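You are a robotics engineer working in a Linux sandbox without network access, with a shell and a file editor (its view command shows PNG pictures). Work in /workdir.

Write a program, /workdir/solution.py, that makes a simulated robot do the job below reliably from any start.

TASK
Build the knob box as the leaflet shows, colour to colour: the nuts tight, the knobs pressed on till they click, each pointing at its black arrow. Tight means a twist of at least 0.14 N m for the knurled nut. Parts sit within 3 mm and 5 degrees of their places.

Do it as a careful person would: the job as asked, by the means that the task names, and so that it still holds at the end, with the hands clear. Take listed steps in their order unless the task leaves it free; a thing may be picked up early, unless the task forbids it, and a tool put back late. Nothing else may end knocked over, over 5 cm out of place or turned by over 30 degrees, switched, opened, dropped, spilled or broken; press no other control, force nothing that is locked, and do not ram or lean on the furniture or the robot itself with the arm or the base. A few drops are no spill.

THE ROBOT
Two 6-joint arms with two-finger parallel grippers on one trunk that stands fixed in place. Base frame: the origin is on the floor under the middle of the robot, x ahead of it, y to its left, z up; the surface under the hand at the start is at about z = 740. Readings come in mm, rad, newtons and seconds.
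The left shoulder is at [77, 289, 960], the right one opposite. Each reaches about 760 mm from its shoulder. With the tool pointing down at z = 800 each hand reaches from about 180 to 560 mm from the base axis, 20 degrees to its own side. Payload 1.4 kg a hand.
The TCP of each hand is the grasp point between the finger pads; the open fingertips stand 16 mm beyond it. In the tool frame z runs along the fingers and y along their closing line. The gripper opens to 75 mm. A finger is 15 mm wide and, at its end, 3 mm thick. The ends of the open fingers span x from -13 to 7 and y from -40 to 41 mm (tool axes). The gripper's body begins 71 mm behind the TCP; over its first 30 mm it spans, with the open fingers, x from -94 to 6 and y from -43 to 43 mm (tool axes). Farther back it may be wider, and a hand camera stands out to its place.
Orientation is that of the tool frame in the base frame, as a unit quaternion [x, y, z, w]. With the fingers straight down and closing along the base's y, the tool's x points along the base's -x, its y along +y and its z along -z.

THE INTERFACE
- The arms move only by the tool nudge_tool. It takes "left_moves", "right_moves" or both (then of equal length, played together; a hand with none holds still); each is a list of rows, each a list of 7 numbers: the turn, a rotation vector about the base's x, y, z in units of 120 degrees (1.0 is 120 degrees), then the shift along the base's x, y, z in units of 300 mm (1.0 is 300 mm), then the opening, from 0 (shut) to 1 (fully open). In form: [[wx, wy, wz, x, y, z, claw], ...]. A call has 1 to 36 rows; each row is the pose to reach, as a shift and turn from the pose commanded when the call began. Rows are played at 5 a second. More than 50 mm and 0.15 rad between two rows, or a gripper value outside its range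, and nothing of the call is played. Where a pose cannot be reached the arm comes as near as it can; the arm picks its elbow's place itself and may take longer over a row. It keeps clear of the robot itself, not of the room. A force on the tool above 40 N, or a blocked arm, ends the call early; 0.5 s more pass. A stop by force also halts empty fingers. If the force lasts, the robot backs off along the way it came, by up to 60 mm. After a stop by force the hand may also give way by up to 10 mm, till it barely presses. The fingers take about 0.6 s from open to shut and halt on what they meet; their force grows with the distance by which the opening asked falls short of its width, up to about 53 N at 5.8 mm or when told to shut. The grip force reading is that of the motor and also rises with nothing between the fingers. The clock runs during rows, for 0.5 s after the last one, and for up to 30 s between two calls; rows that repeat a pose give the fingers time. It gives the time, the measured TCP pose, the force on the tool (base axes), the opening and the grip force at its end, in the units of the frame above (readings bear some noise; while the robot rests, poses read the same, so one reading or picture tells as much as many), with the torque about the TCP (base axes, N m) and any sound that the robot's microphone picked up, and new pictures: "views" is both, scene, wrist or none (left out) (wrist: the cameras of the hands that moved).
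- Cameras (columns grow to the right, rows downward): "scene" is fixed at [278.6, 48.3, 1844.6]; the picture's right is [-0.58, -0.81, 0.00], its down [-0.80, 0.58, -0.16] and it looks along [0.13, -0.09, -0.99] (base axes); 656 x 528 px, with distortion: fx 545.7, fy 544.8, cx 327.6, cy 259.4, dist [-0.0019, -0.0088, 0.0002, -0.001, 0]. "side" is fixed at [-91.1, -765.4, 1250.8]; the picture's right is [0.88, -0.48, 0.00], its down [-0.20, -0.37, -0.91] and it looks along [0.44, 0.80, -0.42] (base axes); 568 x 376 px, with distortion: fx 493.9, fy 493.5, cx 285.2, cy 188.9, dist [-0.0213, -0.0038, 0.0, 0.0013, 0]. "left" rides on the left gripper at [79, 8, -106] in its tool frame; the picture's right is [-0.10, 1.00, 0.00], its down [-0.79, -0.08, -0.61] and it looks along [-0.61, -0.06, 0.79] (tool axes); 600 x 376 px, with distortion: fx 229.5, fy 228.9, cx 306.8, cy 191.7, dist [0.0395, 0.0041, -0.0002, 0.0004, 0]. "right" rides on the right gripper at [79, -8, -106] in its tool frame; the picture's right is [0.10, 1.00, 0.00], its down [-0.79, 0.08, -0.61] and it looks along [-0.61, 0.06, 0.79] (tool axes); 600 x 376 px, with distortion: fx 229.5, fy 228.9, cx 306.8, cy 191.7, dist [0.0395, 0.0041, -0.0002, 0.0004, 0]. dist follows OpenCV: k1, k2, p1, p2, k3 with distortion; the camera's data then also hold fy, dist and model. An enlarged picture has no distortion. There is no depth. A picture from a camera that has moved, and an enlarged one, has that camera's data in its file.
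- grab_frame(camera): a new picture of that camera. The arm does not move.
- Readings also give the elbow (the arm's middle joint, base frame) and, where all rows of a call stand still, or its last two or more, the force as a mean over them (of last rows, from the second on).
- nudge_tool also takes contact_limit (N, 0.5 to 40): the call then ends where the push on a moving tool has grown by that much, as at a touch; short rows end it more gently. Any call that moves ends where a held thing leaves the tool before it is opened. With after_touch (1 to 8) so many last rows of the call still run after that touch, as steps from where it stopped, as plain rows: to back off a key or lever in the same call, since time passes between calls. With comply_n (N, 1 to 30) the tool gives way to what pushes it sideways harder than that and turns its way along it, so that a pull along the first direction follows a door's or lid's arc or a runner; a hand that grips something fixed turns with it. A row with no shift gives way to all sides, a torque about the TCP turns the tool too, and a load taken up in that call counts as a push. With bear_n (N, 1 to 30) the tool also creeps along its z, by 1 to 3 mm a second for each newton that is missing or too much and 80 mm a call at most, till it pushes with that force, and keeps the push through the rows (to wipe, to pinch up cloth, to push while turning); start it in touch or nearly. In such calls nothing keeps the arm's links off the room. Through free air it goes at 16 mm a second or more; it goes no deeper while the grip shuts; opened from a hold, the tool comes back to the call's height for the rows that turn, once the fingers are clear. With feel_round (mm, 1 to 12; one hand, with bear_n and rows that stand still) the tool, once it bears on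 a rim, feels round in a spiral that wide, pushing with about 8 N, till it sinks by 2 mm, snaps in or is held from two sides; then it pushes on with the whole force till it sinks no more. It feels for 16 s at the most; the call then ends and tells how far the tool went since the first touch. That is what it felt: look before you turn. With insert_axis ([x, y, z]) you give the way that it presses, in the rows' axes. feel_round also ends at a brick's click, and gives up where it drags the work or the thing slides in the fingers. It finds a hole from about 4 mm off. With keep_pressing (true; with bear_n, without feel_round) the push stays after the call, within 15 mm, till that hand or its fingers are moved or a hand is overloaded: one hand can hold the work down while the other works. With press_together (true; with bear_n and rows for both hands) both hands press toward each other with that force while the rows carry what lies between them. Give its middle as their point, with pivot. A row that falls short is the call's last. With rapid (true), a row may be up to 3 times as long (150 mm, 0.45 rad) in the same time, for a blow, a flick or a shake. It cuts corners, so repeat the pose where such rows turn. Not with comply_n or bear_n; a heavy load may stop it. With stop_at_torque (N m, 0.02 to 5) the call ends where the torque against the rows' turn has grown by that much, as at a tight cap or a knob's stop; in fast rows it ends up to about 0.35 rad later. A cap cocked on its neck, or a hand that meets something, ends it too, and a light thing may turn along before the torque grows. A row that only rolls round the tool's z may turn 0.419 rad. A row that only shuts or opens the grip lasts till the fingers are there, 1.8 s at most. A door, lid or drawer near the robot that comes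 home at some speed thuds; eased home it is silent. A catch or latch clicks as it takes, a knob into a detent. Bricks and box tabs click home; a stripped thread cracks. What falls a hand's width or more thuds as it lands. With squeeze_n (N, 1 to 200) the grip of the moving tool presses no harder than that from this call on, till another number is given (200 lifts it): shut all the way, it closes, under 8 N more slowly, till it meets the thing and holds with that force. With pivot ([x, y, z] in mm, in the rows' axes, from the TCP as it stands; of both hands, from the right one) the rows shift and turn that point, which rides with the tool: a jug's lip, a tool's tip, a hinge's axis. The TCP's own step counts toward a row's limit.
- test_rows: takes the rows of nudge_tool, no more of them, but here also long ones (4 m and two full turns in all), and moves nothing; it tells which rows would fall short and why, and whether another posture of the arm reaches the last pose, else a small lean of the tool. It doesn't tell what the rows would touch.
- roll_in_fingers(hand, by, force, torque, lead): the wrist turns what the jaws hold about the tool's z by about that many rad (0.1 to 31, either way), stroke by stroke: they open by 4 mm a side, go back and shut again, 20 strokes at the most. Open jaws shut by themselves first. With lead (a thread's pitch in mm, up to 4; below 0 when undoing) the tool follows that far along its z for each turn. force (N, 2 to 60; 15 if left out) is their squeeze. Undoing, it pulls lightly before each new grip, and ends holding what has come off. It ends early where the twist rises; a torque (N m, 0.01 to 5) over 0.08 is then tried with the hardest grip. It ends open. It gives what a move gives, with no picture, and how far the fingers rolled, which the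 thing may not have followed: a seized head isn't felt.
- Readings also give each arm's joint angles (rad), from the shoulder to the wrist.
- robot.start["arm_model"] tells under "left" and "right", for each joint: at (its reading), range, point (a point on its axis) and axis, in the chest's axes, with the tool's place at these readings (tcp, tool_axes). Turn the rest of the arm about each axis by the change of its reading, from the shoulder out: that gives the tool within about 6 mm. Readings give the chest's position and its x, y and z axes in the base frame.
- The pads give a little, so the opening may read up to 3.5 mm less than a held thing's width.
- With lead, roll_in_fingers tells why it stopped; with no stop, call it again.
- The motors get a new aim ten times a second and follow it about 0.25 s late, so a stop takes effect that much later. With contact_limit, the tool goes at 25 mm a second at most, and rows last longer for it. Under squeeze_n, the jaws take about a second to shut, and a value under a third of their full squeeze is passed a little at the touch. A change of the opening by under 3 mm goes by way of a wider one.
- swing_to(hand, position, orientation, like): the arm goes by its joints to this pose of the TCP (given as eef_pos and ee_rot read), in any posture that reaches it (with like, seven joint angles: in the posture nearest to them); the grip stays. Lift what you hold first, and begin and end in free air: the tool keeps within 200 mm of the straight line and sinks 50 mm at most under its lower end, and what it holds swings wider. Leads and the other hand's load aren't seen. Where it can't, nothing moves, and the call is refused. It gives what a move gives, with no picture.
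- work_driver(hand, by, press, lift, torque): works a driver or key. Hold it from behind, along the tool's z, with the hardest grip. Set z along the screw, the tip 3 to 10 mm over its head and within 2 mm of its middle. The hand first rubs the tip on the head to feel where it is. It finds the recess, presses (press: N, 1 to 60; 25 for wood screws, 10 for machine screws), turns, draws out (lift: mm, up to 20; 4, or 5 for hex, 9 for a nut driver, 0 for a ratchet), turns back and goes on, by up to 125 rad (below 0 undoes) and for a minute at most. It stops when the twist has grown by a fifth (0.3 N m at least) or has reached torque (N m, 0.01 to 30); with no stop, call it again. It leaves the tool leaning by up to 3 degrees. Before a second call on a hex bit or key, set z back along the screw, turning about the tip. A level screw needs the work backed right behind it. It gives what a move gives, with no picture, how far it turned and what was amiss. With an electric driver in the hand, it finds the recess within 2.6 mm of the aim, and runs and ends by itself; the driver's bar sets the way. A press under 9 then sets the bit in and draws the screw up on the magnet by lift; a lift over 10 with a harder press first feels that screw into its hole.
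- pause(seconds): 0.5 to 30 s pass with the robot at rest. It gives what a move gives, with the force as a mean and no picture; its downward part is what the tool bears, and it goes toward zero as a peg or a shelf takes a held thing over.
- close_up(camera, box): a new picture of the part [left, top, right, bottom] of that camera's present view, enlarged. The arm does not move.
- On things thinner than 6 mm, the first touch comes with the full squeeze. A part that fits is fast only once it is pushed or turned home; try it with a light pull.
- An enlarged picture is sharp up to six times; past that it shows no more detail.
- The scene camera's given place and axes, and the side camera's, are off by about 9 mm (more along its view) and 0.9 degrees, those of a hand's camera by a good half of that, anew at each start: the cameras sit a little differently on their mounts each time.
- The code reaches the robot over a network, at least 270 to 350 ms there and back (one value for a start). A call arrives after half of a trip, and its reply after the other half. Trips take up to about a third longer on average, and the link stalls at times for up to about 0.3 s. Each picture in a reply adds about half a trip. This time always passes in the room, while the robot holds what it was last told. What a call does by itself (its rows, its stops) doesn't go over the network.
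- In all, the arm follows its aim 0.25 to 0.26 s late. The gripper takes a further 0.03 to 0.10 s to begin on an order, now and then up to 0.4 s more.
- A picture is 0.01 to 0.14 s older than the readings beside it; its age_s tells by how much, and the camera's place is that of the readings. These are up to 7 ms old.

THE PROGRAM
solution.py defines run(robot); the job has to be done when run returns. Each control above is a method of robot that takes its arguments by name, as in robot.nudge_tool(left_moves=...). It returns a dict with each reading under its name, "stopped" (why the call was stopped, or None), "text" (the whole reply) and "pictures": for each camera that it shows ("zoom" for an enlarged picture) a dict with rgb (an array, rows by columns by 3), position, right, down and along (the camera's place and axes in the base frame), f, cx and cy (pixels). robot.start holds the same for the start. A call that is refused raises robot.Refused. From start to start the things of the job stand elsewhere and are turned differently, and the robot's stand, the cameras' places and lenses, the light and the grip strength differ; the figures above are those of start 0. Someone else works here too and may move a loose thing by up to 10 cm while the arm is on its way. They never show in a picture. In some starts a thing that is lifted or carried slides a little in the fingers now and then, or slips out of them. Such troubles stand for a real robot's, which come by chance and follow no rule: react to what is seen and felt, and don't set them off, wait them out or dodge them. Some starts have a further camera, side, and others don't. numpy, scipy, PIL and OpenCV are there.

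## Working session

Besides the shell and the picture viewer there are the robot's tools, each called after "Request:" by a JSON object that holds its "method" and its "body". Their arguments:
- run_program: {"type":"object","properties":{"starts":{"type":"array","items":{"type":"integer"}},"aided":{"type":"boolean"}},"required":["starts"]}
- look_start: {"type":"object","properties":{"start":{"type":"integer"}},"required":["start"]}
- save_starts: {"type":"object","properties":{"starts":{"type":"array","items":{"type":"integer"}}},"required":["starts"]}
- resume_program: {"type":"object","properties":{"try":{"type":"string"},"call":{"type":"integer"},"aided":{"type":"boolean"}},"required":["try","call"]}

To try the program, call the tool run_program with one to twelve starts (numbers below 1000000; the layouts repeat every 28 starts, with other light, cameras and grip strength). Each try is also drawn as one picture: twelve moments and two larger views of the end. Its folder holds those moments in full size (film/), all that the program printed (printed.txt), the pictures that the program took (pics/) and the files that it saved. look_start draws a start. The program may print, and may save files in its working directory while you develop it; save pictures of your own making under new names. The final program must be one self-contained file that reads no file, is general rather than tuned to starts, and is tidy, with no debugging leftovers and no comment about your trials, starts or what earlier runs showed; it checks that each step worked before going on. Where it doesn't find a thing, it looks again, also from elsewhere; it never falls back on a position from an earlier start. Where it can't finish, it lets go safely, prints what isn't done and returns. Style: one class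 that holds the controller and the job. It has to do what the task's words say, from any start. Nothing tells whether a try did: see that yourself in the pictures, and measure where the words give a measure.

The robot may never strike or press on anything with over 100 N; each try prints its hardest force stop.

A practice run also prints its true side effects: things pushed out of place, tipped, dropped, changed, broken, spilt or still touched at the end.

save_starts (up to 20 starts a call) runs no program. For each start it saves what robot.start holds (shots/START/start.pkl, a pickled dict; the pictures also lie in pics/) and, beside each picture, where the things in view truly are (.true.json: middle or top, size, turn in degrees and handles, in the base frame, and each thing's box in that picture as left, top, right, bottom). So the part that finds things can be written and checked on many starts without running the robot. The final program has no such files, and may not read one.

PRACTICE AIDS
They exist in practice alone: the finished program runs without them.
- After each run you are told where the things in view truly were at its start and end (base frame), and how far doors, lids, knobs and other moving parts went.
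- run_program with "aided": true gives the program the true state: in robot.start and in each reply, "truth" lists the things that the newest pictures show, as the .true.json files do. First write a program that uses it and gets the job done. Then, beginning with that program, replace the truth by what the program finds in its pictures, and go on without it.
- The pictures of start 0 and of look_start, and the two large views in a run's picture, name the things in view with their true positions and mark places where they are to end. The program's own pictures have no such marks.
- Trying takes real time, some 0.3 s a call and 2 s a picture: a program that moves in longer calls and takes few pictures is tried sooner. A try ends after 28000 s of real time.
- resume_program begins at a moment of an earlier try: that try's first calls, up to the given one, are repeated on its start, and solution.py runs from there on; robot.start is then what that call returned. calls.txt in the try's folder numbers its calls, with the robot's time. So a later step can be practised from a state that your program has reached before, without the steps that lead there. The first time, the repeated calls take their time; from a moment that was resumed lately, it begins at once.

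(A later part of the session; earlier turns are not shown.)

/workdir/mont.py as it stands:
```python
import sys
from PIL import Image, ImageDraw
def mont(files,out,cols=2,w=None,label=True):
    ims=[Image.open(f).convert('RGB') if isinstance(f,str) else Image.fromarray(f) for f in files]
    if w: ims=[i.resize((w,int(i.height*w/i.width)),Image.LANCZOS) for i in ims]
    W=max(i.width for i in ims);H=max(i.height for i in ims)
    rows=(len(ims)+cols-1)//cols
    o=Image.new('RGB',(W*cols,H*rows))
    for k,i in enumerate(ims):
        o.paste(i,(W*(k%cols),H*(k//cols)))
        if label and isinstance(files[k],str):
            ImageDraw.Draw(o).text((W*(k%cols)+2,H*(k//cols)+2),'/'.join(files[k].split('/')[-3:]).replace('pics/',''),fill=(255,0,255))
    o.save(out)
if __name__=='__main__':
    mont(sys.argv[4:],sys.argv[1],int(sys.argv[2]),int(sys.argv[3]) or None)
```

Request:
{"method": "run_program", "body": {"starts": [0], "aided": true}}

```text
start 0: the program ran to its end; ended at 65 s after 62 calls; force stops 0; side effects: none; picture: runs/003_start0/film.png
truly, at the start (base frame, mm): knob box case middle [257.0, -121.0, 752.0], turned 89.0 degrees; red potentiometer middle [619.0, -12.0, 769.0], turned 114.0 degrees; yellow potentiometer middle [454.0, 312.0, 769.0], turned -178.0 degrees; green potentiometer middle [474.0, 213.0, 769.0], turned -127.0 degrees; blue potentiometer middle [326.0, 101.0, 760.0], turned 108.0 degrees; front panel middle [543.0, 65.0, 758.0], turned -90.0 degrees; knurled nut middle [465.0, 375.0, 753.0], turned -90.0 degrees; red knob middle [565.0, -124.0, 758.0], turned 179.0 degrees; knurled nut middle [623.0, 304.0, 753.0], turned -105.0 degrees; yellow knob middle [446.0, -69.0, 758.0], turned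 -70.0 degrees; knurled nut middle [447.0, -211.0, 753.0], turned -90.0 degrees; green knob middle [445.0, -153.0, 758.0], turned -20.0 degrees; knurled nut middle [488.0, -259.0, 753.0], turned -144.0 degrees; blue knob middle [502.0, -105.0, 758.0], turned 129.0 degrees; knob project board middle [555.0, 65.0, 748.0], turned -90.0 degrees; blue wiping cloth middle [525.0, -438.0, 754.0], its own corners [[651.0, -549.0, 741.0], [653.0, -358.0, 741.0], [401.0, -347.0, 741.0], [395.0, -506.0, 741.0]], 45% lying open
truly, at the end (base frame, mm): knob box case middle [257.0, -121.0, 752.0], turned 89.0 degrees; red potentiometer middle [619.0, -12.0, 769.0], turned 114.0 degrees; yellow potentiometer middle [454.0, 312.0, 769.0], turned -178.0 degrees; green potentiometer middle [474.0, 213.0, 769.0], turned -127.0 degrees; blue potentiometer middle [326.0, 101.0, 760.0], turned 108.0 degrees; front panel middle [543.0, 65.0, 758.0], turned -90.0 degrees; knurled nut middle [465.0, 375.0, 753.0], turned -90.0 degrees; red knob middle [565.0, -124.0, 758.0], turned 179.0 degrees; knurled nut middle [623.0, 304.0, 753.0], turned -105.0 degrees; yellow knob middle [446.0, -69.0, 758.0], turned -70.0 degrees; knurled nut middle [447.0, -211.0, 753.0], turned -90.0 degrees; green knob middle [445.0, -153.0, 758.0], turned -20.0 degrees; knurled nut middle [488.0, -259.0, 753.0], turned -144.0 degrees; blue knob middle [502.0, -105.0, 758.0], turned 129.0 degrees; knob project board middle [555.0, 65.0, 748.0], turned -90.0 degrees; blue wiping cloth middle [525.0, -438.0, 754.0], its own corners [[651.0, -549.0, 741.0], [653.0, -358.0, 741.0], [401.0, -347.0, 741.0], [395.0, -506.0, 741.0]], 45% lying open
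aw': -90.0, 'tilt': 0, 'foot_top_z': [757.0, 760.0]}, {'name': 'knurled nut', 'centre': [465.0, 375.0, 753.0], 'size': [21.0, 21.0, 8.0], 'yaw': -90.0, 'tilt': 0, 'foot_top_z': [749.0, 757.0]}, {'name': 'red knob', 'centre': [565.0, -124.0, 758.0], 'size': [24.0, 24.0, 18.0], 'yaw': 179.0, 'tilt': 0, 'foot_top_z': [749.0, 767.0]}, {'name': 'knurled nut', 'centre': [623.0, 304.0, 753.0], 'size': [21.0, 21.0, 8.0], 'yaw': -105.0, 'tilt': 0, 'foot_top_z': [749.0, 757.0]}, {'name': 'yellow knob', 'centre': [446.0, -69.0, 758.0], 'size': [24.0, 24.0, 18.0], 'yaw': -70.0, 'tilt': 0, 'foot_top_z': [749.0, 767.0]}, {'name': 'knurled nut', 'centre': [447.0, -211.0, 753.0], 'size': [21.0, 21.0, 8.0], 'yaw': -90.0, 'tilt': 0, 'foot_top_z': [749.0, 757.0]}, {'name': 'green knob', 'centre': [445.0, -153.0, 758.0], 'size': [24.0, 24.0, 18.0], 'yaw': -20.0, 'tilt': 0, 'foot_top_z': [749.0, 767.0]}, {'name': 'knurled nut', 'centre': [488.0, -259.0, 753.0], 'size': [21.0, 21.0, 8.0], 'yaw': -144.0, 'tilt': 0, 'foot_top_z': [749.0, 757.0]}, {'name': 'blue knob', 'centre': [502.0, -105.0, 758.0], 'size': [24.0, 24.0, 18.0], 'yaw': 129.0, 'tilt': 0, 'foot_top_z': [749.0, 767.0]}, {'name': 'knob project board', 'centre': [555.0, 65.0, 748.0], 'size': [700.0, 300.0, 17.0], 'yaw': -90.0, 'tilt': 0, 'foot_top_z': [740.0, 757.0]}, {'name': 'blue wiping cloth', 'centre': [525.0, -438.0, 754.0], 'corners': [[651.0, -549.0, 741.0], [653.0, -358.0, 741.0], [401.0, -347.0, 741.0], [395.0, -506.0, 741.0]], 'top_z': 788.0, 'own_corners': [[651.0, -549.0, 741.0], [653.0, -358.0, 741.0], [401.0, -347.0, 741.0], [395.0, -506.0, 741.0]], 'lies_open': 0.45}], 'pictures': {}}
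t: 64.9
left_eef_pos: [322.2, 102.8, 807.1]
left_ee_rot: [-0.001, 1.0, 0.004, -0.007]
left_ft_force: [-0.7, 0.3, -0.1]
left_mean force: [-0.45, 0.52, 0.16]
left_ft_torque: [0.03, 0.0, -0.02]
left_width: 0.0
left_grip_force: 40.4
left_joint angles: [0.572, 0.548, 0.0, 1.847, 0.764, 1.571, 0.574]
left_elbow: [192.0, 214.9, 1185.1]
right_eef_pos: [263.0, -459.3, 1001.9]
right_ee_rot: [0.002, 1.0, -0.007, 0.0]
right_ft_force: [-0.8, 0.1, 1.1]
right_mean force: [0.04, 0.01, 0.02]
right_ft_torque: [-0.03, 0.0, 0.02]
right_width: 75.0
right_grip_force: 0.0
right_joint angles: [-0.567, 0.08, 0.0, 1.655, 1.4, 1.583, -0.564]
right_elbow: [95.0, -322.0, 1223.1]
chest position: [0.2, 0.1, 960.1]
chest axes: [[1.0, 0.0, 0.0], [0.0, 1.0, 0.0], [0.0, 0.0, 1.0]]
fingers rolled: 0.0
strokes: 0
stopped: the jaws are shut, and hold nothing
```

```bash
cd /workdir; cut -c1-700 runs/003_start0/printed.txt | grep -v '^right_' | head -85; ls runs/003_start0/pics; python3 mont.py tmp/a.png 2 0 $(ls runs/003_start0/pics/*.png | grep -v 000_)
```

```text
go [326, 101, 810] err [ 3.6 -1.1  5.8] [-0.34 -0.8  -0.11] [0.5, 0.3, 0.6] [0.06, 0.02, -0.05] None
t: 1.7
left_eef_pos: [329.6, 99.9, 815.8]
left_ee_rot: [0.001, 1.0, -0.003, 0.007]
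left_ft_force: [0.5, 0.3, 0.6]
left_ft_torque: [0.06, 0.02, -0.05]
left_width: 75.0
left_grip_force: 0.0
left_joint angles: [0.569, 0.527, 0.0, 1.831, 0.766, 1.573, 0.567]
left_elbow: [189.0, 218.0, 1188.1]
left joints allow a turn about the tool's z of: [2.793, -1.396]
chest position: [0.2, 0.1, 960.1]
chest axes: [[1.0, 0.0, 0.0], [0.0, 1.0, 0.0], [0.0, 0.0, 1.0]]
dict_keys(['stopped', 'text', 't', 'left_eef_pos', 'left_ee_rot', 'left_ft_force', 'left_ft_torque', 'left_width', 'left_grip_force', 'left_joint angles', 'left_elbow', 'right_eef_pos', 'right_ee_rot', 'right_ft_force', 'right_ft_torque', 'right_width', 'right_grip_force', 'right_joint angles', 'right_elbow', "left joints allow a turn about the tool's z of", 'chest position', 'chest axes', 'truth', 'pictures'])
go [326, 101, 810] err [ 0.2  0.8 -1.5] [0.   0.11 0.  ] [0.1, -1.5, 0.8] [0.06, 0.01, -0.04] None
go [326, 101, 810] err [-1.1  1.  -1.5] [0.23 0.23 0.  ] [-0.2, 0.3, 0.1] [0.01, -0.03, 0.02] None
time 3.8636672496795654
taken dict_keys(['stopped', 'text', 'taken', 'truth', 'pictures'])
time 1.8408894538879395
time 1.2326176166534424
[1. 0. 0.] [ 0.2 -0.1 -0.3] [-0.11 -0.    0.  ] [-0.7, 0.3, -0.7] [0.569, 0.545, 0.0, 1.845, 0.757, 1.571, 0.571]
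[1. 0. 0.] [-0.1  0.2  0.1] [ 0.11  0.   -0.  ] [-1.7, 0.0, -0.3] [0.569, 0.545, 0.0, 1.845, 0.759, 1.571, 0.571]
[1. 0. 0.] [-0.1 -0.1 -1.3] [0.   0.11 0.  ] [-0.8, 0.7, -0.5] [0.569, 0.548, 0.0, 1.843, 0.759, 1.571, 0.571]
[1. 0. 0.] [ 1.6 -0.2  0.8] [ 0.   -0.11  0.11] [-1.7, 1.0, -0.3] [0.569, 0.55, 0.0, 1.836, 0.761, 1.571, 0.569]
[1. 0. 0.] [ 1.1 -0.1 -0.6] [ 0.   -0.    0.11] [-1.2, 0.9, 0.4] [0.565, 0.553, 0.0, 1.833, 0.761, 1.571, 0.569]
[1. 0. 0.] [-0.1 -0.2  0.1] [-0.    0.   -0.11] [-2.0, 0.9, 0.4] [0.567, 0.553, 0.0, 1.833, 0.761, 1.571, 0.569]
[1. 0. 0.] [ 0.8  0.3 -0.3] [ 0.   -0.    0.11] [-1.1, 1.0, 0.1] [0.565, 0.557, 0.0, 1.831, 0.761, 1.571, 0.569]
[1. 0. 0.] [ 1.5 -0.5  0. ] [-0.11 -0.    0.  ] [-3.7, 1.1, 0.6] [0.564, 0.56, 0.0, 1.822, 0.763, 1.571, 0.569]
[-1.  0.  0.] [ 0.3 -0.5  0.1] [ 0.   -0.11 -0.  ] [-1.7, 0.1, 0.8] [0.565, 0.56, 0.0, 1.822, 0.763, 1.571, 0.569]
[-1.  0.  0.] [-0.3 -0.5  0. ] [-0.    0.   -0.11] [-0.2, -0.1, 0.3] [0.567, 0.56, 0.0, 1.822, 0.763, 1.571, 0.569]
[-1.  0.  0.] [-0.2 -0.3  0. ] [0. 0. 0.] [1.1, -0.7, -0.6] [0.567, 0.56, 0.0, 1.822, 0.761, 1.571, 0.569]
[-1.  0.  0.] [-0.1  0.1  0. ] [0. 0. 0.] [0.4, -0.5, 0.3] [0.567, 0.56, 0.0, 1.822, 0.763, 1.571, 0.569]
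[-1.  0.  0.] [-1.9  0.4 -0.6] [ 0.11  0.11 -0.11] [1.5, -1.5, 0.9] [0.569, 0.56, 0.0, 1.827, 0.761, 1.571, 0.571]
[-1.  0.  0.] [-1.6  1.1 -0.8] [0.23 0.34 0.  ] [1.3, -0.8, 0.2] [0.569, 0.56, 0.0, 1.831, 0.763, 1.571, 0.571]
[-1.  0.  0.] [-1.2  0.8 -0.7] [-0.    0.11  0.  ] [1.6, -0.4, -0.6] [0.569, 0.56, 0.0, 1.836, 0.763, 1.571, 0.571]
[-1.  0.  0.] [-1.5  0.1 -0.7] [0.11 0.23 0.  ] [2.3, -1.0, -1.0] [0.571, 0.559, 0.0, 1.84, 0.763, 1.571, 0.571]
[0. 1. 0.] [-0.1  0.4  0.1] [0.   0.11 0.  ] [1.6, -0.6, -1.1] [0.571, 0.559, 0.0, 1.841, 0.763, 1.571, 0.571]
[0. 1. 0.] [-1.2  1.1 -0.8] [ 0.11  0.   -0.  ] [2.2, -1.1, -0.6] [0.569, 0.559, 0.0, 1.847, 0.761, 1.571, 0.571]
[0. 1. 0.] [-0.5  1.3 -1.3] [0.12 0.11 0.11] [1.9, -1.2, -1.4] [0.567, 0.559, 0.0, 1.852, 0.757, 1.571, 0.569]
[0. 1. 0.] [-0.4  0.8  0.2] [0.   0.11 0.12] [2.0, -0.9, -1.0] [0.565, 0.559, 0.0, 1.854, 0.757, 1.571, 0.569]
[0. 1. 0.] [-0.4  0.3 -0.1] [0. 0. 0.] [2.1, -1.7, -0.4] [0.565, 0.557, 0.0, 1.855, 0.757, 1.571, 0.569]
[0. 1. 0.] [ 0.1  0.4 -0.3] [0. 0. 0.] [1.7, -2.4, 0.3] [0.565, 0.555, 0.0, 1.857, 0.756, 1.571, 0.567]
[0. 1. 0.] [-0.2  1.1  0.2] [0. 0. 0.] [2.2, -2.5, -0.5] [0.562, 0.553, 0.0, 1.861, 0.754, 1.571, 0.565]
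[0. 1. 0.] [-0.4  0.9  0.1] [0. 0. 0.] [1.7, -2.0, -1.1] [0.562, 0.552, 0.0, 1.864, 0.752, 1.571, 0.564]
[ 0. -1.  0.] [-0.3 -0.1 -0.1] [ 0.11  0.   -0.  ] [1.7, -0.5, -1.1] [0.562, 0.552, 0.0, 1.864, 0.754, 1.571, 0.565]
[ 0. -1.  0.] [-0.1 -0.3  0. ] [0. 0. 0.] [1.3, -0.6, -1.7] [0.562, 0.552, 0.0, 1.864, 0.754, 1.571, 0.565]
[ 0. -1.  0.] [-0.1 -0.1  0. ] [-0.    0.   -0.11] [-0.6, -0.5, 0.1] [0.564, 0.552, 0.0, 1.864, 0.754, 1.571, 0.565]
[ 0. -1.  0.] [-0.5 -0.9 -0.1] [-0.    0.   -0.11] [0.6, -0.1, -0.9] [0.565, 0.552, 0.0, 1.864, 0.754, 1.571, 0.565]
[ 0. -1.  0.] [-0.1 -0.1  0. ] [0. 0. 0.] [-0.4, -0.6, -0.3] [0.567, 0.552, 0.0, 1.864, 0.754, 1.571, 0.565]
[ 0. -1.  0.] [-0.1 -0.1  0. ] [0.   0.11 0.  ] [0.4, 0.6, -0.2] [0.567, 0.552, 0.0, 1.864, 0.754, 1.571, 0.565]
[ 0. -1.  0.] [-0.1 -0.6  0.3] [-0.   -0.11 -0.12] [-0.9, 1.9, -0.2] [0.569, 0.552, 0.0, 1.864, 0.754, 1.571, 0.567]
[ 0. -1.  0.] [ 1.1 -1.5  0.6] [-0.23 -0.11  0.  ] [-1.2, 1.1, -0.1] [0.571, 0.552, 0.0, 1.859, 0.754, 1.571, 0.569]
[0. 0. 1.] [-0.1 -0.1  0.2] [0. 0. 0.] [-0.8, -0.5, -0.2] [0.571, 0.552, 0.0, 1.859, 0.756, 1.571, 0.569]
[0. 0. 1.] [ 0.4 -0.3  0.8] [0. 0. 0.] [-0.2, -0.2, 0.0] [0.571, 0.552, 0.0, 1.857, 0.756, 1.571, 0.569]
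[0. 0. 1.] [ 0.8 -0.5  0.8] [0. 0. 0.] [-1.1, -0.3, -1.7] [0.571, 0.552, 0.0, 1.85, 0.761, 1.571, 0.569]
[0. 0. 1.] [ 0.1 -0.1  0. ] [0. 0. 0.] [-0.7, 0.6, -0.2] [0.571, 0.552, 0.0, 1.85, 0.761, 1.571, 0.569]
[0. 0. 1.] [-0.5  0.3  0.3] [0. 0. 0.] [-0.9, 0.7, -1.1] [0.571, 0.552, 0.0, 1.85, 0.764, 1.571, 0.569]
[0. 0. 1.] [-0.9  0.4  0.5] [ 0.23  0.11 -0.  ] [-0.9, 0.6, -1.2] [0.571, 0.55, 0.0, 1.85, 0.77, 1.571, 0.569]
[0. 0. 1.] [-0.3  0.3  0.7] [0.   0.11 0.  ] [-0.6, -0.2, -1.7] [0.571, 0.548, 0.0, 1.848, 0.773, 1.571, 0.569]
[0. 0. 1.] [0.  0.  0.9] [0. 0. 0.] [1.1, 0.1, -0.9] [0.571, 0.546, 0.0, 1.848, 0.775, 1.571, 0.569]
[ 0.  0. -1.] [ 1.  -0.6  0.3] [-0.11 -0.23 -0.  ] [-0.6, 1.4, 0.0] [0.571, 0.546, 0.0, 1.847, 0.775, 1.571, 0.569]
[ 0.  0. -1.] [ 0.1 -0.1  0. ] [0. 0. 0.] [-0.1, 0.2, -0.8] [0.571, 0.546, 0.0, 1.847, 0.773, 1.571, 0.569]
[ 0.  0. -1.] [ 0.1  0.  -0.1] [0. 0. 0.] [-0.3, 0.7, 0.1] [0.571, 0.546, 0.0, 1.847, 0.773, 1.571, 0.569]
[ 0.  0. -1.] [ 0.2 -0.2  0. ] [-0.11 -0.11  0.  ] [0.2, 0.2, 0.3] [0.571, 0.546, 0.0, 1.847, 0.771, 1.571, 0.569]
[ 0.  0. -1.] [ 0.1 -0.2 -0.1] [0. 0. 0.] [0.9, 0.6, -0.1] [0.572, 0.546, 0.0, 1.847, 0.771, 1.571, 0.569]
[ 0.  0. -1.] [ 0.  -0.4  0. ] [-0.11  0.    0.  ] [0.0, 0.6, -0.4] [0.572, 0.546, 0.0, 1.847, 0.77, 1.571, 0.569]
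[ 0.  0. -1.] [ 1.2 -0.3 -0.3] [-0.11 -0.23 -0.  ] [-0.1, 0.3, 0.4] [0.572, 0.546, 0.0, 1.847, 0.764, 1.571, 0.569]
[ 0.  0. -1.] [ 0.2 -0.2  0. ] [-0.   -0.11 -0.  ] [-0.3, 0.9, -1.1] [0.572, 0.546, 0.0, 1.847, 0.764, 1.571, 0.569]
time 56.04967164993286
38.1 0.1
24.0 0.1
0.0 41.1
{'stopped': None, 'text': "left hand would fall short: row 1, 2, 3 (row 1: the arm can't take that pose from this posture; short by 119.0 mm and 0.0 rad; no clear posture reaches the last pose from here)", 'left hand would fall short': "row 1, 2, 3 (row 1: the arm can't take that pose from this posture; short by 119.0 mm and 0.0 rad; no clear posture reaches the last pose from here)", 'truth': [{'name': 'knob box case', 'centre': [257.0, -121.0, 752.0], 'size': [228.0, 60.0, 23.0], 'yaw': 89.0, 'tilt': 0, 'foot_top_z': [740.0, 763.0]}, {'name': 'red potentiometer', 'centre': [619.0, -12.0, 769.0], 'size': [24.0, 33.0, 40.0], 'yaw': 114.0, 'tilt': 0, 'foot_top_z': [749.0, 789.0]}, {'name': 'y
t: 64.9
left_eef_pos: [322.2, 102.8, 807.1]
left_ee_rot: [-0.001, 1.0, 0.004, -0.007]
left_ft_force: [-0.7, 0.3, -0.1]
left_mean force: [-0.45, 0.52, 0.16]
left_ft_torque: [0.03, 0.0, -0.02]
left_width: 0.0
left_grip_force: 40.4
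left_joint angles: [0.572, 0.548, 0.0, 1.847, 0.764, 1.571, 0.574]
left_elbow: [192.0, 214.9, 1185.1]
chest position: [0.2, 0.1, 960.1]
chest axes: [[1.0, 0.0, 0.0], [0.0, 1.0, 0.0], [0.0, 0.0, 1.0]]
000_left.json
000_left.png
000_right.json
000_right.png
000_scene.json
000_scene.png
000_side.json
000_side.png
004_left.json
004_left.png
005_zoom.json
005_zoom.png
065_left.json
065_left.png
068_left.json
068_left.png
070_left.json
070_left.png
071_zoom.json
071_zoom.png
```

View /workdir/tmp/a.png

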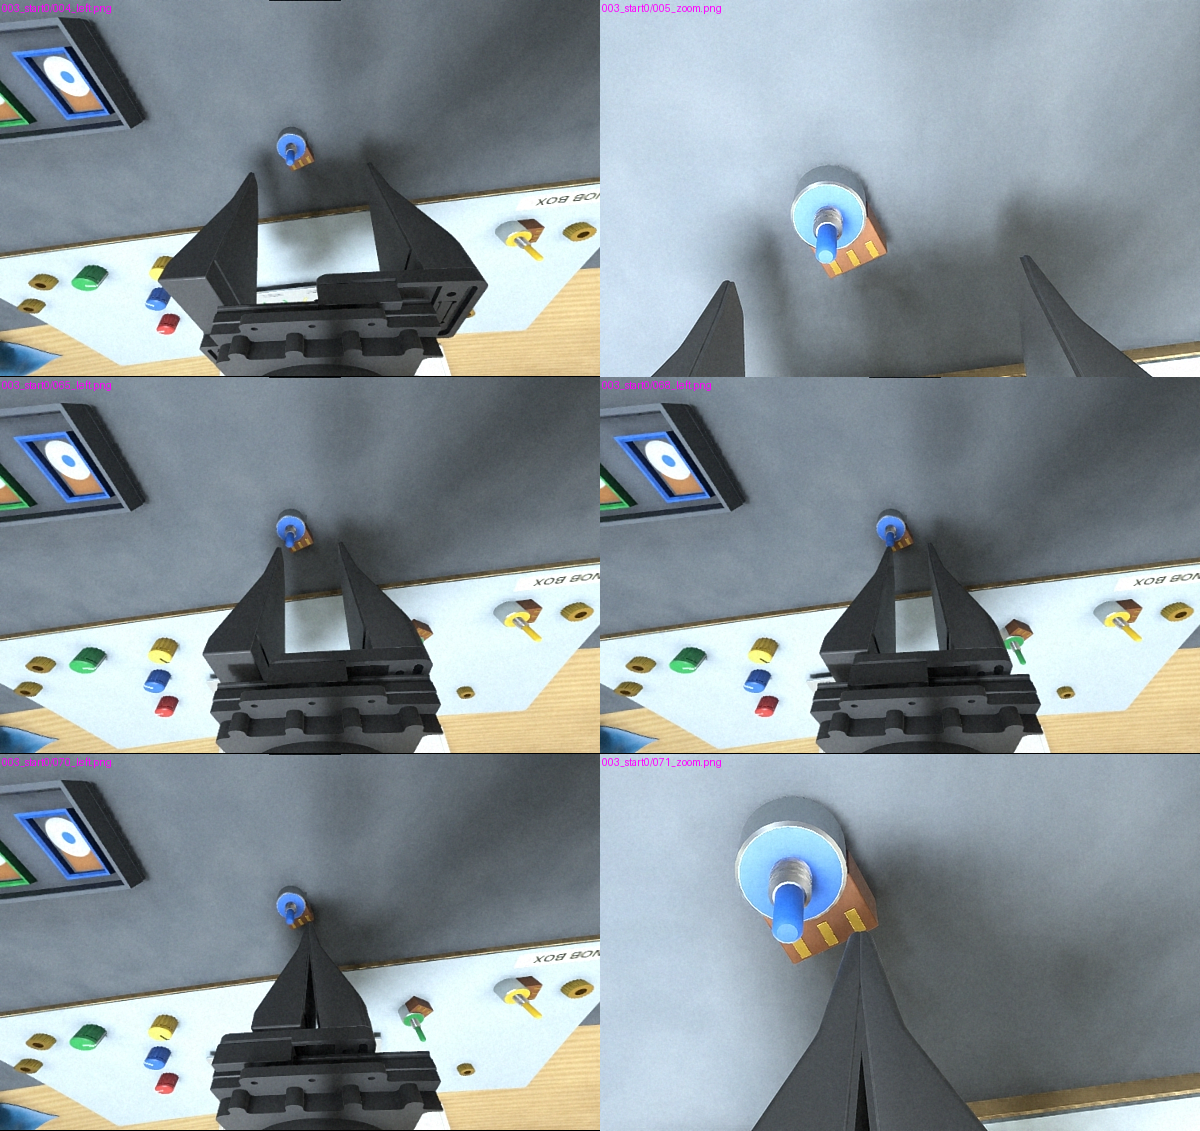

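```bash
cd /workdir; mkdir -p dev; cat > dev/kin.py <<'E'
import numpy as np, time, pickle, os
from scipy.spatial.transform import Rotation as Ro
def rot(v): return Ro.from_rotvec(v).as_matrix()
def rotvec(R): return Ro.from_matrix(R).as_rotvec()
def unit(v): v=np.asarray(v,float); return v/np.linalg.norm(v)
def pose(R=None,p=(0,0,0)):
    T=np.eye(4)
    if R is not None: T[:3,:3]=R
    T[:3,3]=p
    return T
inv=np.linalg.inv
X,Y,Z=np.eye(3)
def angle_about(axis,a,b):
    return np.arctan2(axis@np.cross(a,b),a@b-(a@axis)*(b@axis))
def down(yaw): return rot(Z*np.radians(yaw))@np.diag([-1.,1,-1])
J=[0,1,3,4,5,6]
class Kin:
    def __init__(s,start,h):
        m=start['arm_model'][h]
        c=np.array(start['chest position'])
        s.q0=np.array(m['at'])[J]; s.lim=np.array(m['range'])[J]
        s.pt=np.array(m['point'])[J]+c; s.ax=np.array([unit(m['axis'][j]) for j in J])
        s.T0=pose(Ro.from_matrix(np.array(m['tool_axes']).T).as_matrix(),np.array(m['tcp'])+c)
    def chain(s,q):
        T=np.eye(4);P=[];A=[]
        for R,p,a in zip(rot(s.ax*(q-s.q0)[:,None]),s.pt,s.ax):
            P.append(T[:3,:3]@p+T[:3,3]);A.append(T[:3,:3]@a)
            T=T@pose(R,p-R@p)
        return T@s.T0,np.array(P),np.array(A)
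    def fk(s,q): return s.chain(q)[0]
    def jac(s,q):
        T,P,A=s.chain(q)
        return T,np.vstack([np.cross(A,T[:3,3]-P).T,A.T*200])
    def ik(s,T,q=None):
        if q is None:
            d=T[:3,3]-T[:3,2]*165-T[:3,0]*44-s.pt[0]
            q=np.array([np.arctan2(d[1],d[0])*s.ax[0][2],.6,1.5,.8,1.57,0])
            q[5]=s.ax[5]@s.T0[:3,2]*angle_about(T[:3,2],s.fk(q)[:3,1],T[:3,1])
        for _ in range(30):
            F,Jm=s.jac(q)
            e=np.r_[T[:3,3]-F[:3,3],200*rotvec(T[:3,:3]@F[:3,:3].T)]
            if np.linalg.norm(e)<.01: return q
            dq=np.linalg.solve(Jm.T@Jm+4*np.eye(6),Jm.T@e)
            q=q+dq*min(1,.5/np.abs(dq).max())
        return None
    def margin(s,q): return -1 if q is None else min((q-s.lim[:,0]).min(),(s.lim[:,1]-q).min())
class Arm(Kin):
    def __init__(s,robot,h,start=None):
        super().__init__(start or robot.start,h); s.r=robot;s.h=h;s.last=robot.start
        s.cmd=s.T; s.qc=s.q; s.claw=1.
    @property
    def T(s): return pose(Ro.from_quat(s.last[s.h+'_ee_rot']).as_matrix(),s.last[s.h+'_eef_pos'])
    @property
    def q(s): return s.ik(s.T,np.array(s.last[s.h+'_joint angles'])[J])
    def play(s,Ts,**k):
        for i in range(0,len(Ts),36):
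            rows=[[float(x) for x in (*rotvec(T[:3,:3]@s.cmd[:3,:3].T)/np.radians(120),*(T[:3,3]-s.cmd[:3,3])/300,s.claw)] for T in Ts[i:i+36]]
            s.last=s.r.nudge_tool(**{s.h+'_moves':rows},**k); s.cmd=Ts[i:i+36][-1]
            if s.last['stopped']: print('STOP',s.last['stopped'])
        s.qc=s.ik(s.cmd,s.q)
    def jpath(s,q):
        for n in range(1,200):
            Ts=[s.fk(s.qc+(q-s.qc)*i/n) for i in range(n+1)]
            if all(np.linalg.norm(a[:3,3]-b[:3,3])<48 and np.linalg.norm(rotvec(a[:3,:3]@b[:3,:3].T))<.14 for a,b in zip(Ts,Ts[1:])): return Ts[1:]
    def shake(s,q,amp,n=8):
        return [s.fk(q+amp*(-1)**i*(1-i/n)) for i in range(n)]+[s.fk(q)]
    def go(s,T,hold=1):
        q=s.ik(T)
        if s.margin(q)<0.02: print('unreachable',T[:3,3],q); return False
        s.play(s.jpath(q)+[T]*hold); return True
def project(c,P):
    d=np.atleast_2d(P)-c['position']
    return np.c_[d@c['right'],d@c['down']]/(d@c['along'])[:,None]*c['f']+[c['cx'],c['cy']]
def zoom(robot,cam,pic,P,size):
    u=project(pic,P)[0];H,W=pic['rgb'].shape[:2]
    h=max(size*pic['f']/((P-pic['position'])@pic['along']),H/6);w=h*W/H
    if h>H: h=H;w=W
    u=np.clip(u,[w/2,h/2],[W-w/2,H-h/2])
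    return robot.close_up(camera=cam,box=[int(round(x)) for x in(u[0]-w/2,u[1]-h/2,u[0]+w/2,u[1]+h/2)])['pictures']['zoom']
E
cat > dev/e1.py <<'E'
def run(robot):
    t0=time.time();print('wall',t0,os.getcwd(),os.cpu_count())
    A={h:Arm(robot,h) for h in('left','right')}
    for h,sg in(('left',1),('right',-1)):
        A[h].go(pose(down(sg*60),[160,sg*520,960]))
    r=robot.grab_frame(camera='scene');sc=r['pictures']['scene'];tr=r['truth']
    D={'scene':sc,'truth':tr,'start':robot.start,'z':[],'w':[]}
    parts=[t for t in tr if 'board' not in t['name'] and 'cloth' not in t['name']]
    for t in parts:
        D['z'].append((t,zoom(robot,'scene',sc,np.array(t['centre']),t['size'][0]*1.1)))
    for t in parts:
        c=np.array(t['centre'])
        if t['tilt']==0 and t['name'] not in('knob box case','front panel','blue knob','yellow potentiometer'): continue
        h='left' if c[1]>0 else 'right';a=A[h]
        d=c-a.pt[0];yaw=np.degrees(np.arctan2(d[1],d[0]))
        for extra in(0,30):
          for lean in range(extra,70,5):
            R=down(yaw)@rot(-Y*np.radians(lean))
            T=pose(R,c-R[:,2]*40+Z*15)
            if a.margin(a.ik(T))>.15:
                a.go(pose(R,T[:3,3]+Z*70)) if extra==0 else 0
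                a.go(T)
                p=robot.grab_frame(camera=h)['pictures'][h]
                D['w'].append((t,h,a.T,a.q,p,zoom(robot,h,p,c,max(t['size'][0]*.8,75))))
                break
        sg=1 if h=='left' else -1
        a.go(pose(R,T[:3,3]+Z*70))
        a.go(pose(down(0),[330,sg*330,900]))
    pickle.dump(D,open('data.pkl','wb'))
    print('wall end',time.time(),time.time()-t0)
E
cat dev/kin.py dev/e1.py > solution.py; python3 - <<'E'
import sys;sys.path.insert(0,'/workdir/dev')
from kin import *
st=pickle.load(open('/workdir/shots/0/start.pkl','rb'))
for h in('left','right'):
    k=Kin(st,h)
    print(k.fk(np.array([0.572, 0.548, 1.847, 0.764, 1.571, 0.574])).round(3))
    for yaw in(0,60,-60,100): print(k.ik(pose(down(yaw),[350,0,780])))
k=Kin(st,'left')
for lean in (0,10,20,30,40,50,60):
  for z in (770,850,920):
    ok=[r for r in range(100,800,10) if k.margin(k.ik(pose(down(0)@rot(-Y*np.radians(lean)),[60+r,300,z])))>.15]
    print(lean,z,min(ok),max(ok),k.ik(pose(down(0)@rot(-Y*np.radians(lean)),[60+max(ok),300,z])).round(2))
E
```

```text
[[-1.00000e+00 -2.00000e-03 -1.50000e-02  3.22065e+02]
 [-2.00000e-03  1.00000e+00  1.00000e-02  1.03121e+02]
 [ 1.50000e-02  1.00000e-02 -1.00000e+00  8.06795e+02]
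 [ 0.00000e+00  0.00000e+00  0.00000e+00  1.00000e+00]]
[0.73222636 0.87051575 1.39158646 0.87946142 1.57080109 0.73229411]
[0.6986731  0.72716255 1.65835127 0.75605199 1.5708261  1.74593843]
[ 0.82605161  0.91323452  1.31053585  0.91781157  1.57078616 -0.22107825]
[0.7381922  0.64666443 1.80392669 0.6909897  1.57083667 2.48358923]
[[-1.00000e+00  2.00000e-03 -1.50000e-02  3.22101e+02]
 [ 2.00000e-03  1.00000e+00 -1.00000e-02 -1.02952e+02]
 [ 1.50000e-02 -1.00000e-02 -1.00000e+00  8.06685e+02]
 [ 0.00000e+00  0.00000e+00  0.00000e+00  1.00000e+00]]
[0.73201625 0.86978659 1.39256769 0.87920307 1.5708074  0.73204764]
[ 0.82579925  0.91237966  1.31179381  0.91738854  1.57083036 -0.22136697]
[0.69845504 0.7265963  1.65889111 0.75604675 1.57079818 1.74568401]
[ 0.88284369  0.85339051  1.42348643  0.86467632  1.57084376 -0.86245425]
0 770 100 480 [0.   1.28 0.63 1.23 1.57 0.  ]
0 850 100 460 [0.   1.07 0.73 1.34 1.57 0.  ]
0 920 100 410 [0.   0.76 1.02 1.36 1.57 0.  ]
10 770 130 530 [0.   1.38 0.42 1.17 1.57 0.  ]
10 850 100 510 [0.   1.14 0.57 1.26 1.57 0.  ]
10 920 100 480 [0.   0.95 0.67 1.35 1.57 0.  ]
20 770 180 570 [0.   1.34 0.51 0.94 1.57 0.  ]
20 850 100 560 [0.   1.27 0.33 1.19 1.57 0.  ]
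20 920 100 530 [0.   1.02 0.55 1.23 1.57 0.  ]
30 770 220 610 [0.   1.33 0.57 0.72 1.57 0.  ]
30 850 130 600 [0.   1.21 0.5  0.91 1.57 0.  ]
30 920 100 580 [0.   1.1  0.42 1.09 1.57 0.  ]
40 770 270 650 [0.   1.37 0.56 0.51 1.57 0.  ]
40 850 210 640 [0.   1.21 0.57 0.67 1.57 0.  ]
40 920 110 620 [0.   1.06 0.57 0.81 1.57 0.  ]
50 770 300 690 [0.   1.48 0.42 0.36 1.57 0.  ]
50 850 280 680 [0.   1.27 0.55 0.45 1.57 0.  ]
50 920 150 670 [0.   1.24 0.33 0.7  1.57 0.  ]
60 770 330 720 [0.   1.56 0.39 0.14 1.57 0.  ]
60 850 320 720 [0.   1.45 0.3  0.34 1.57 0.  ]
60 920 240 700 [0.   1.16 0.6  0.33 1.57 0.  ]
```

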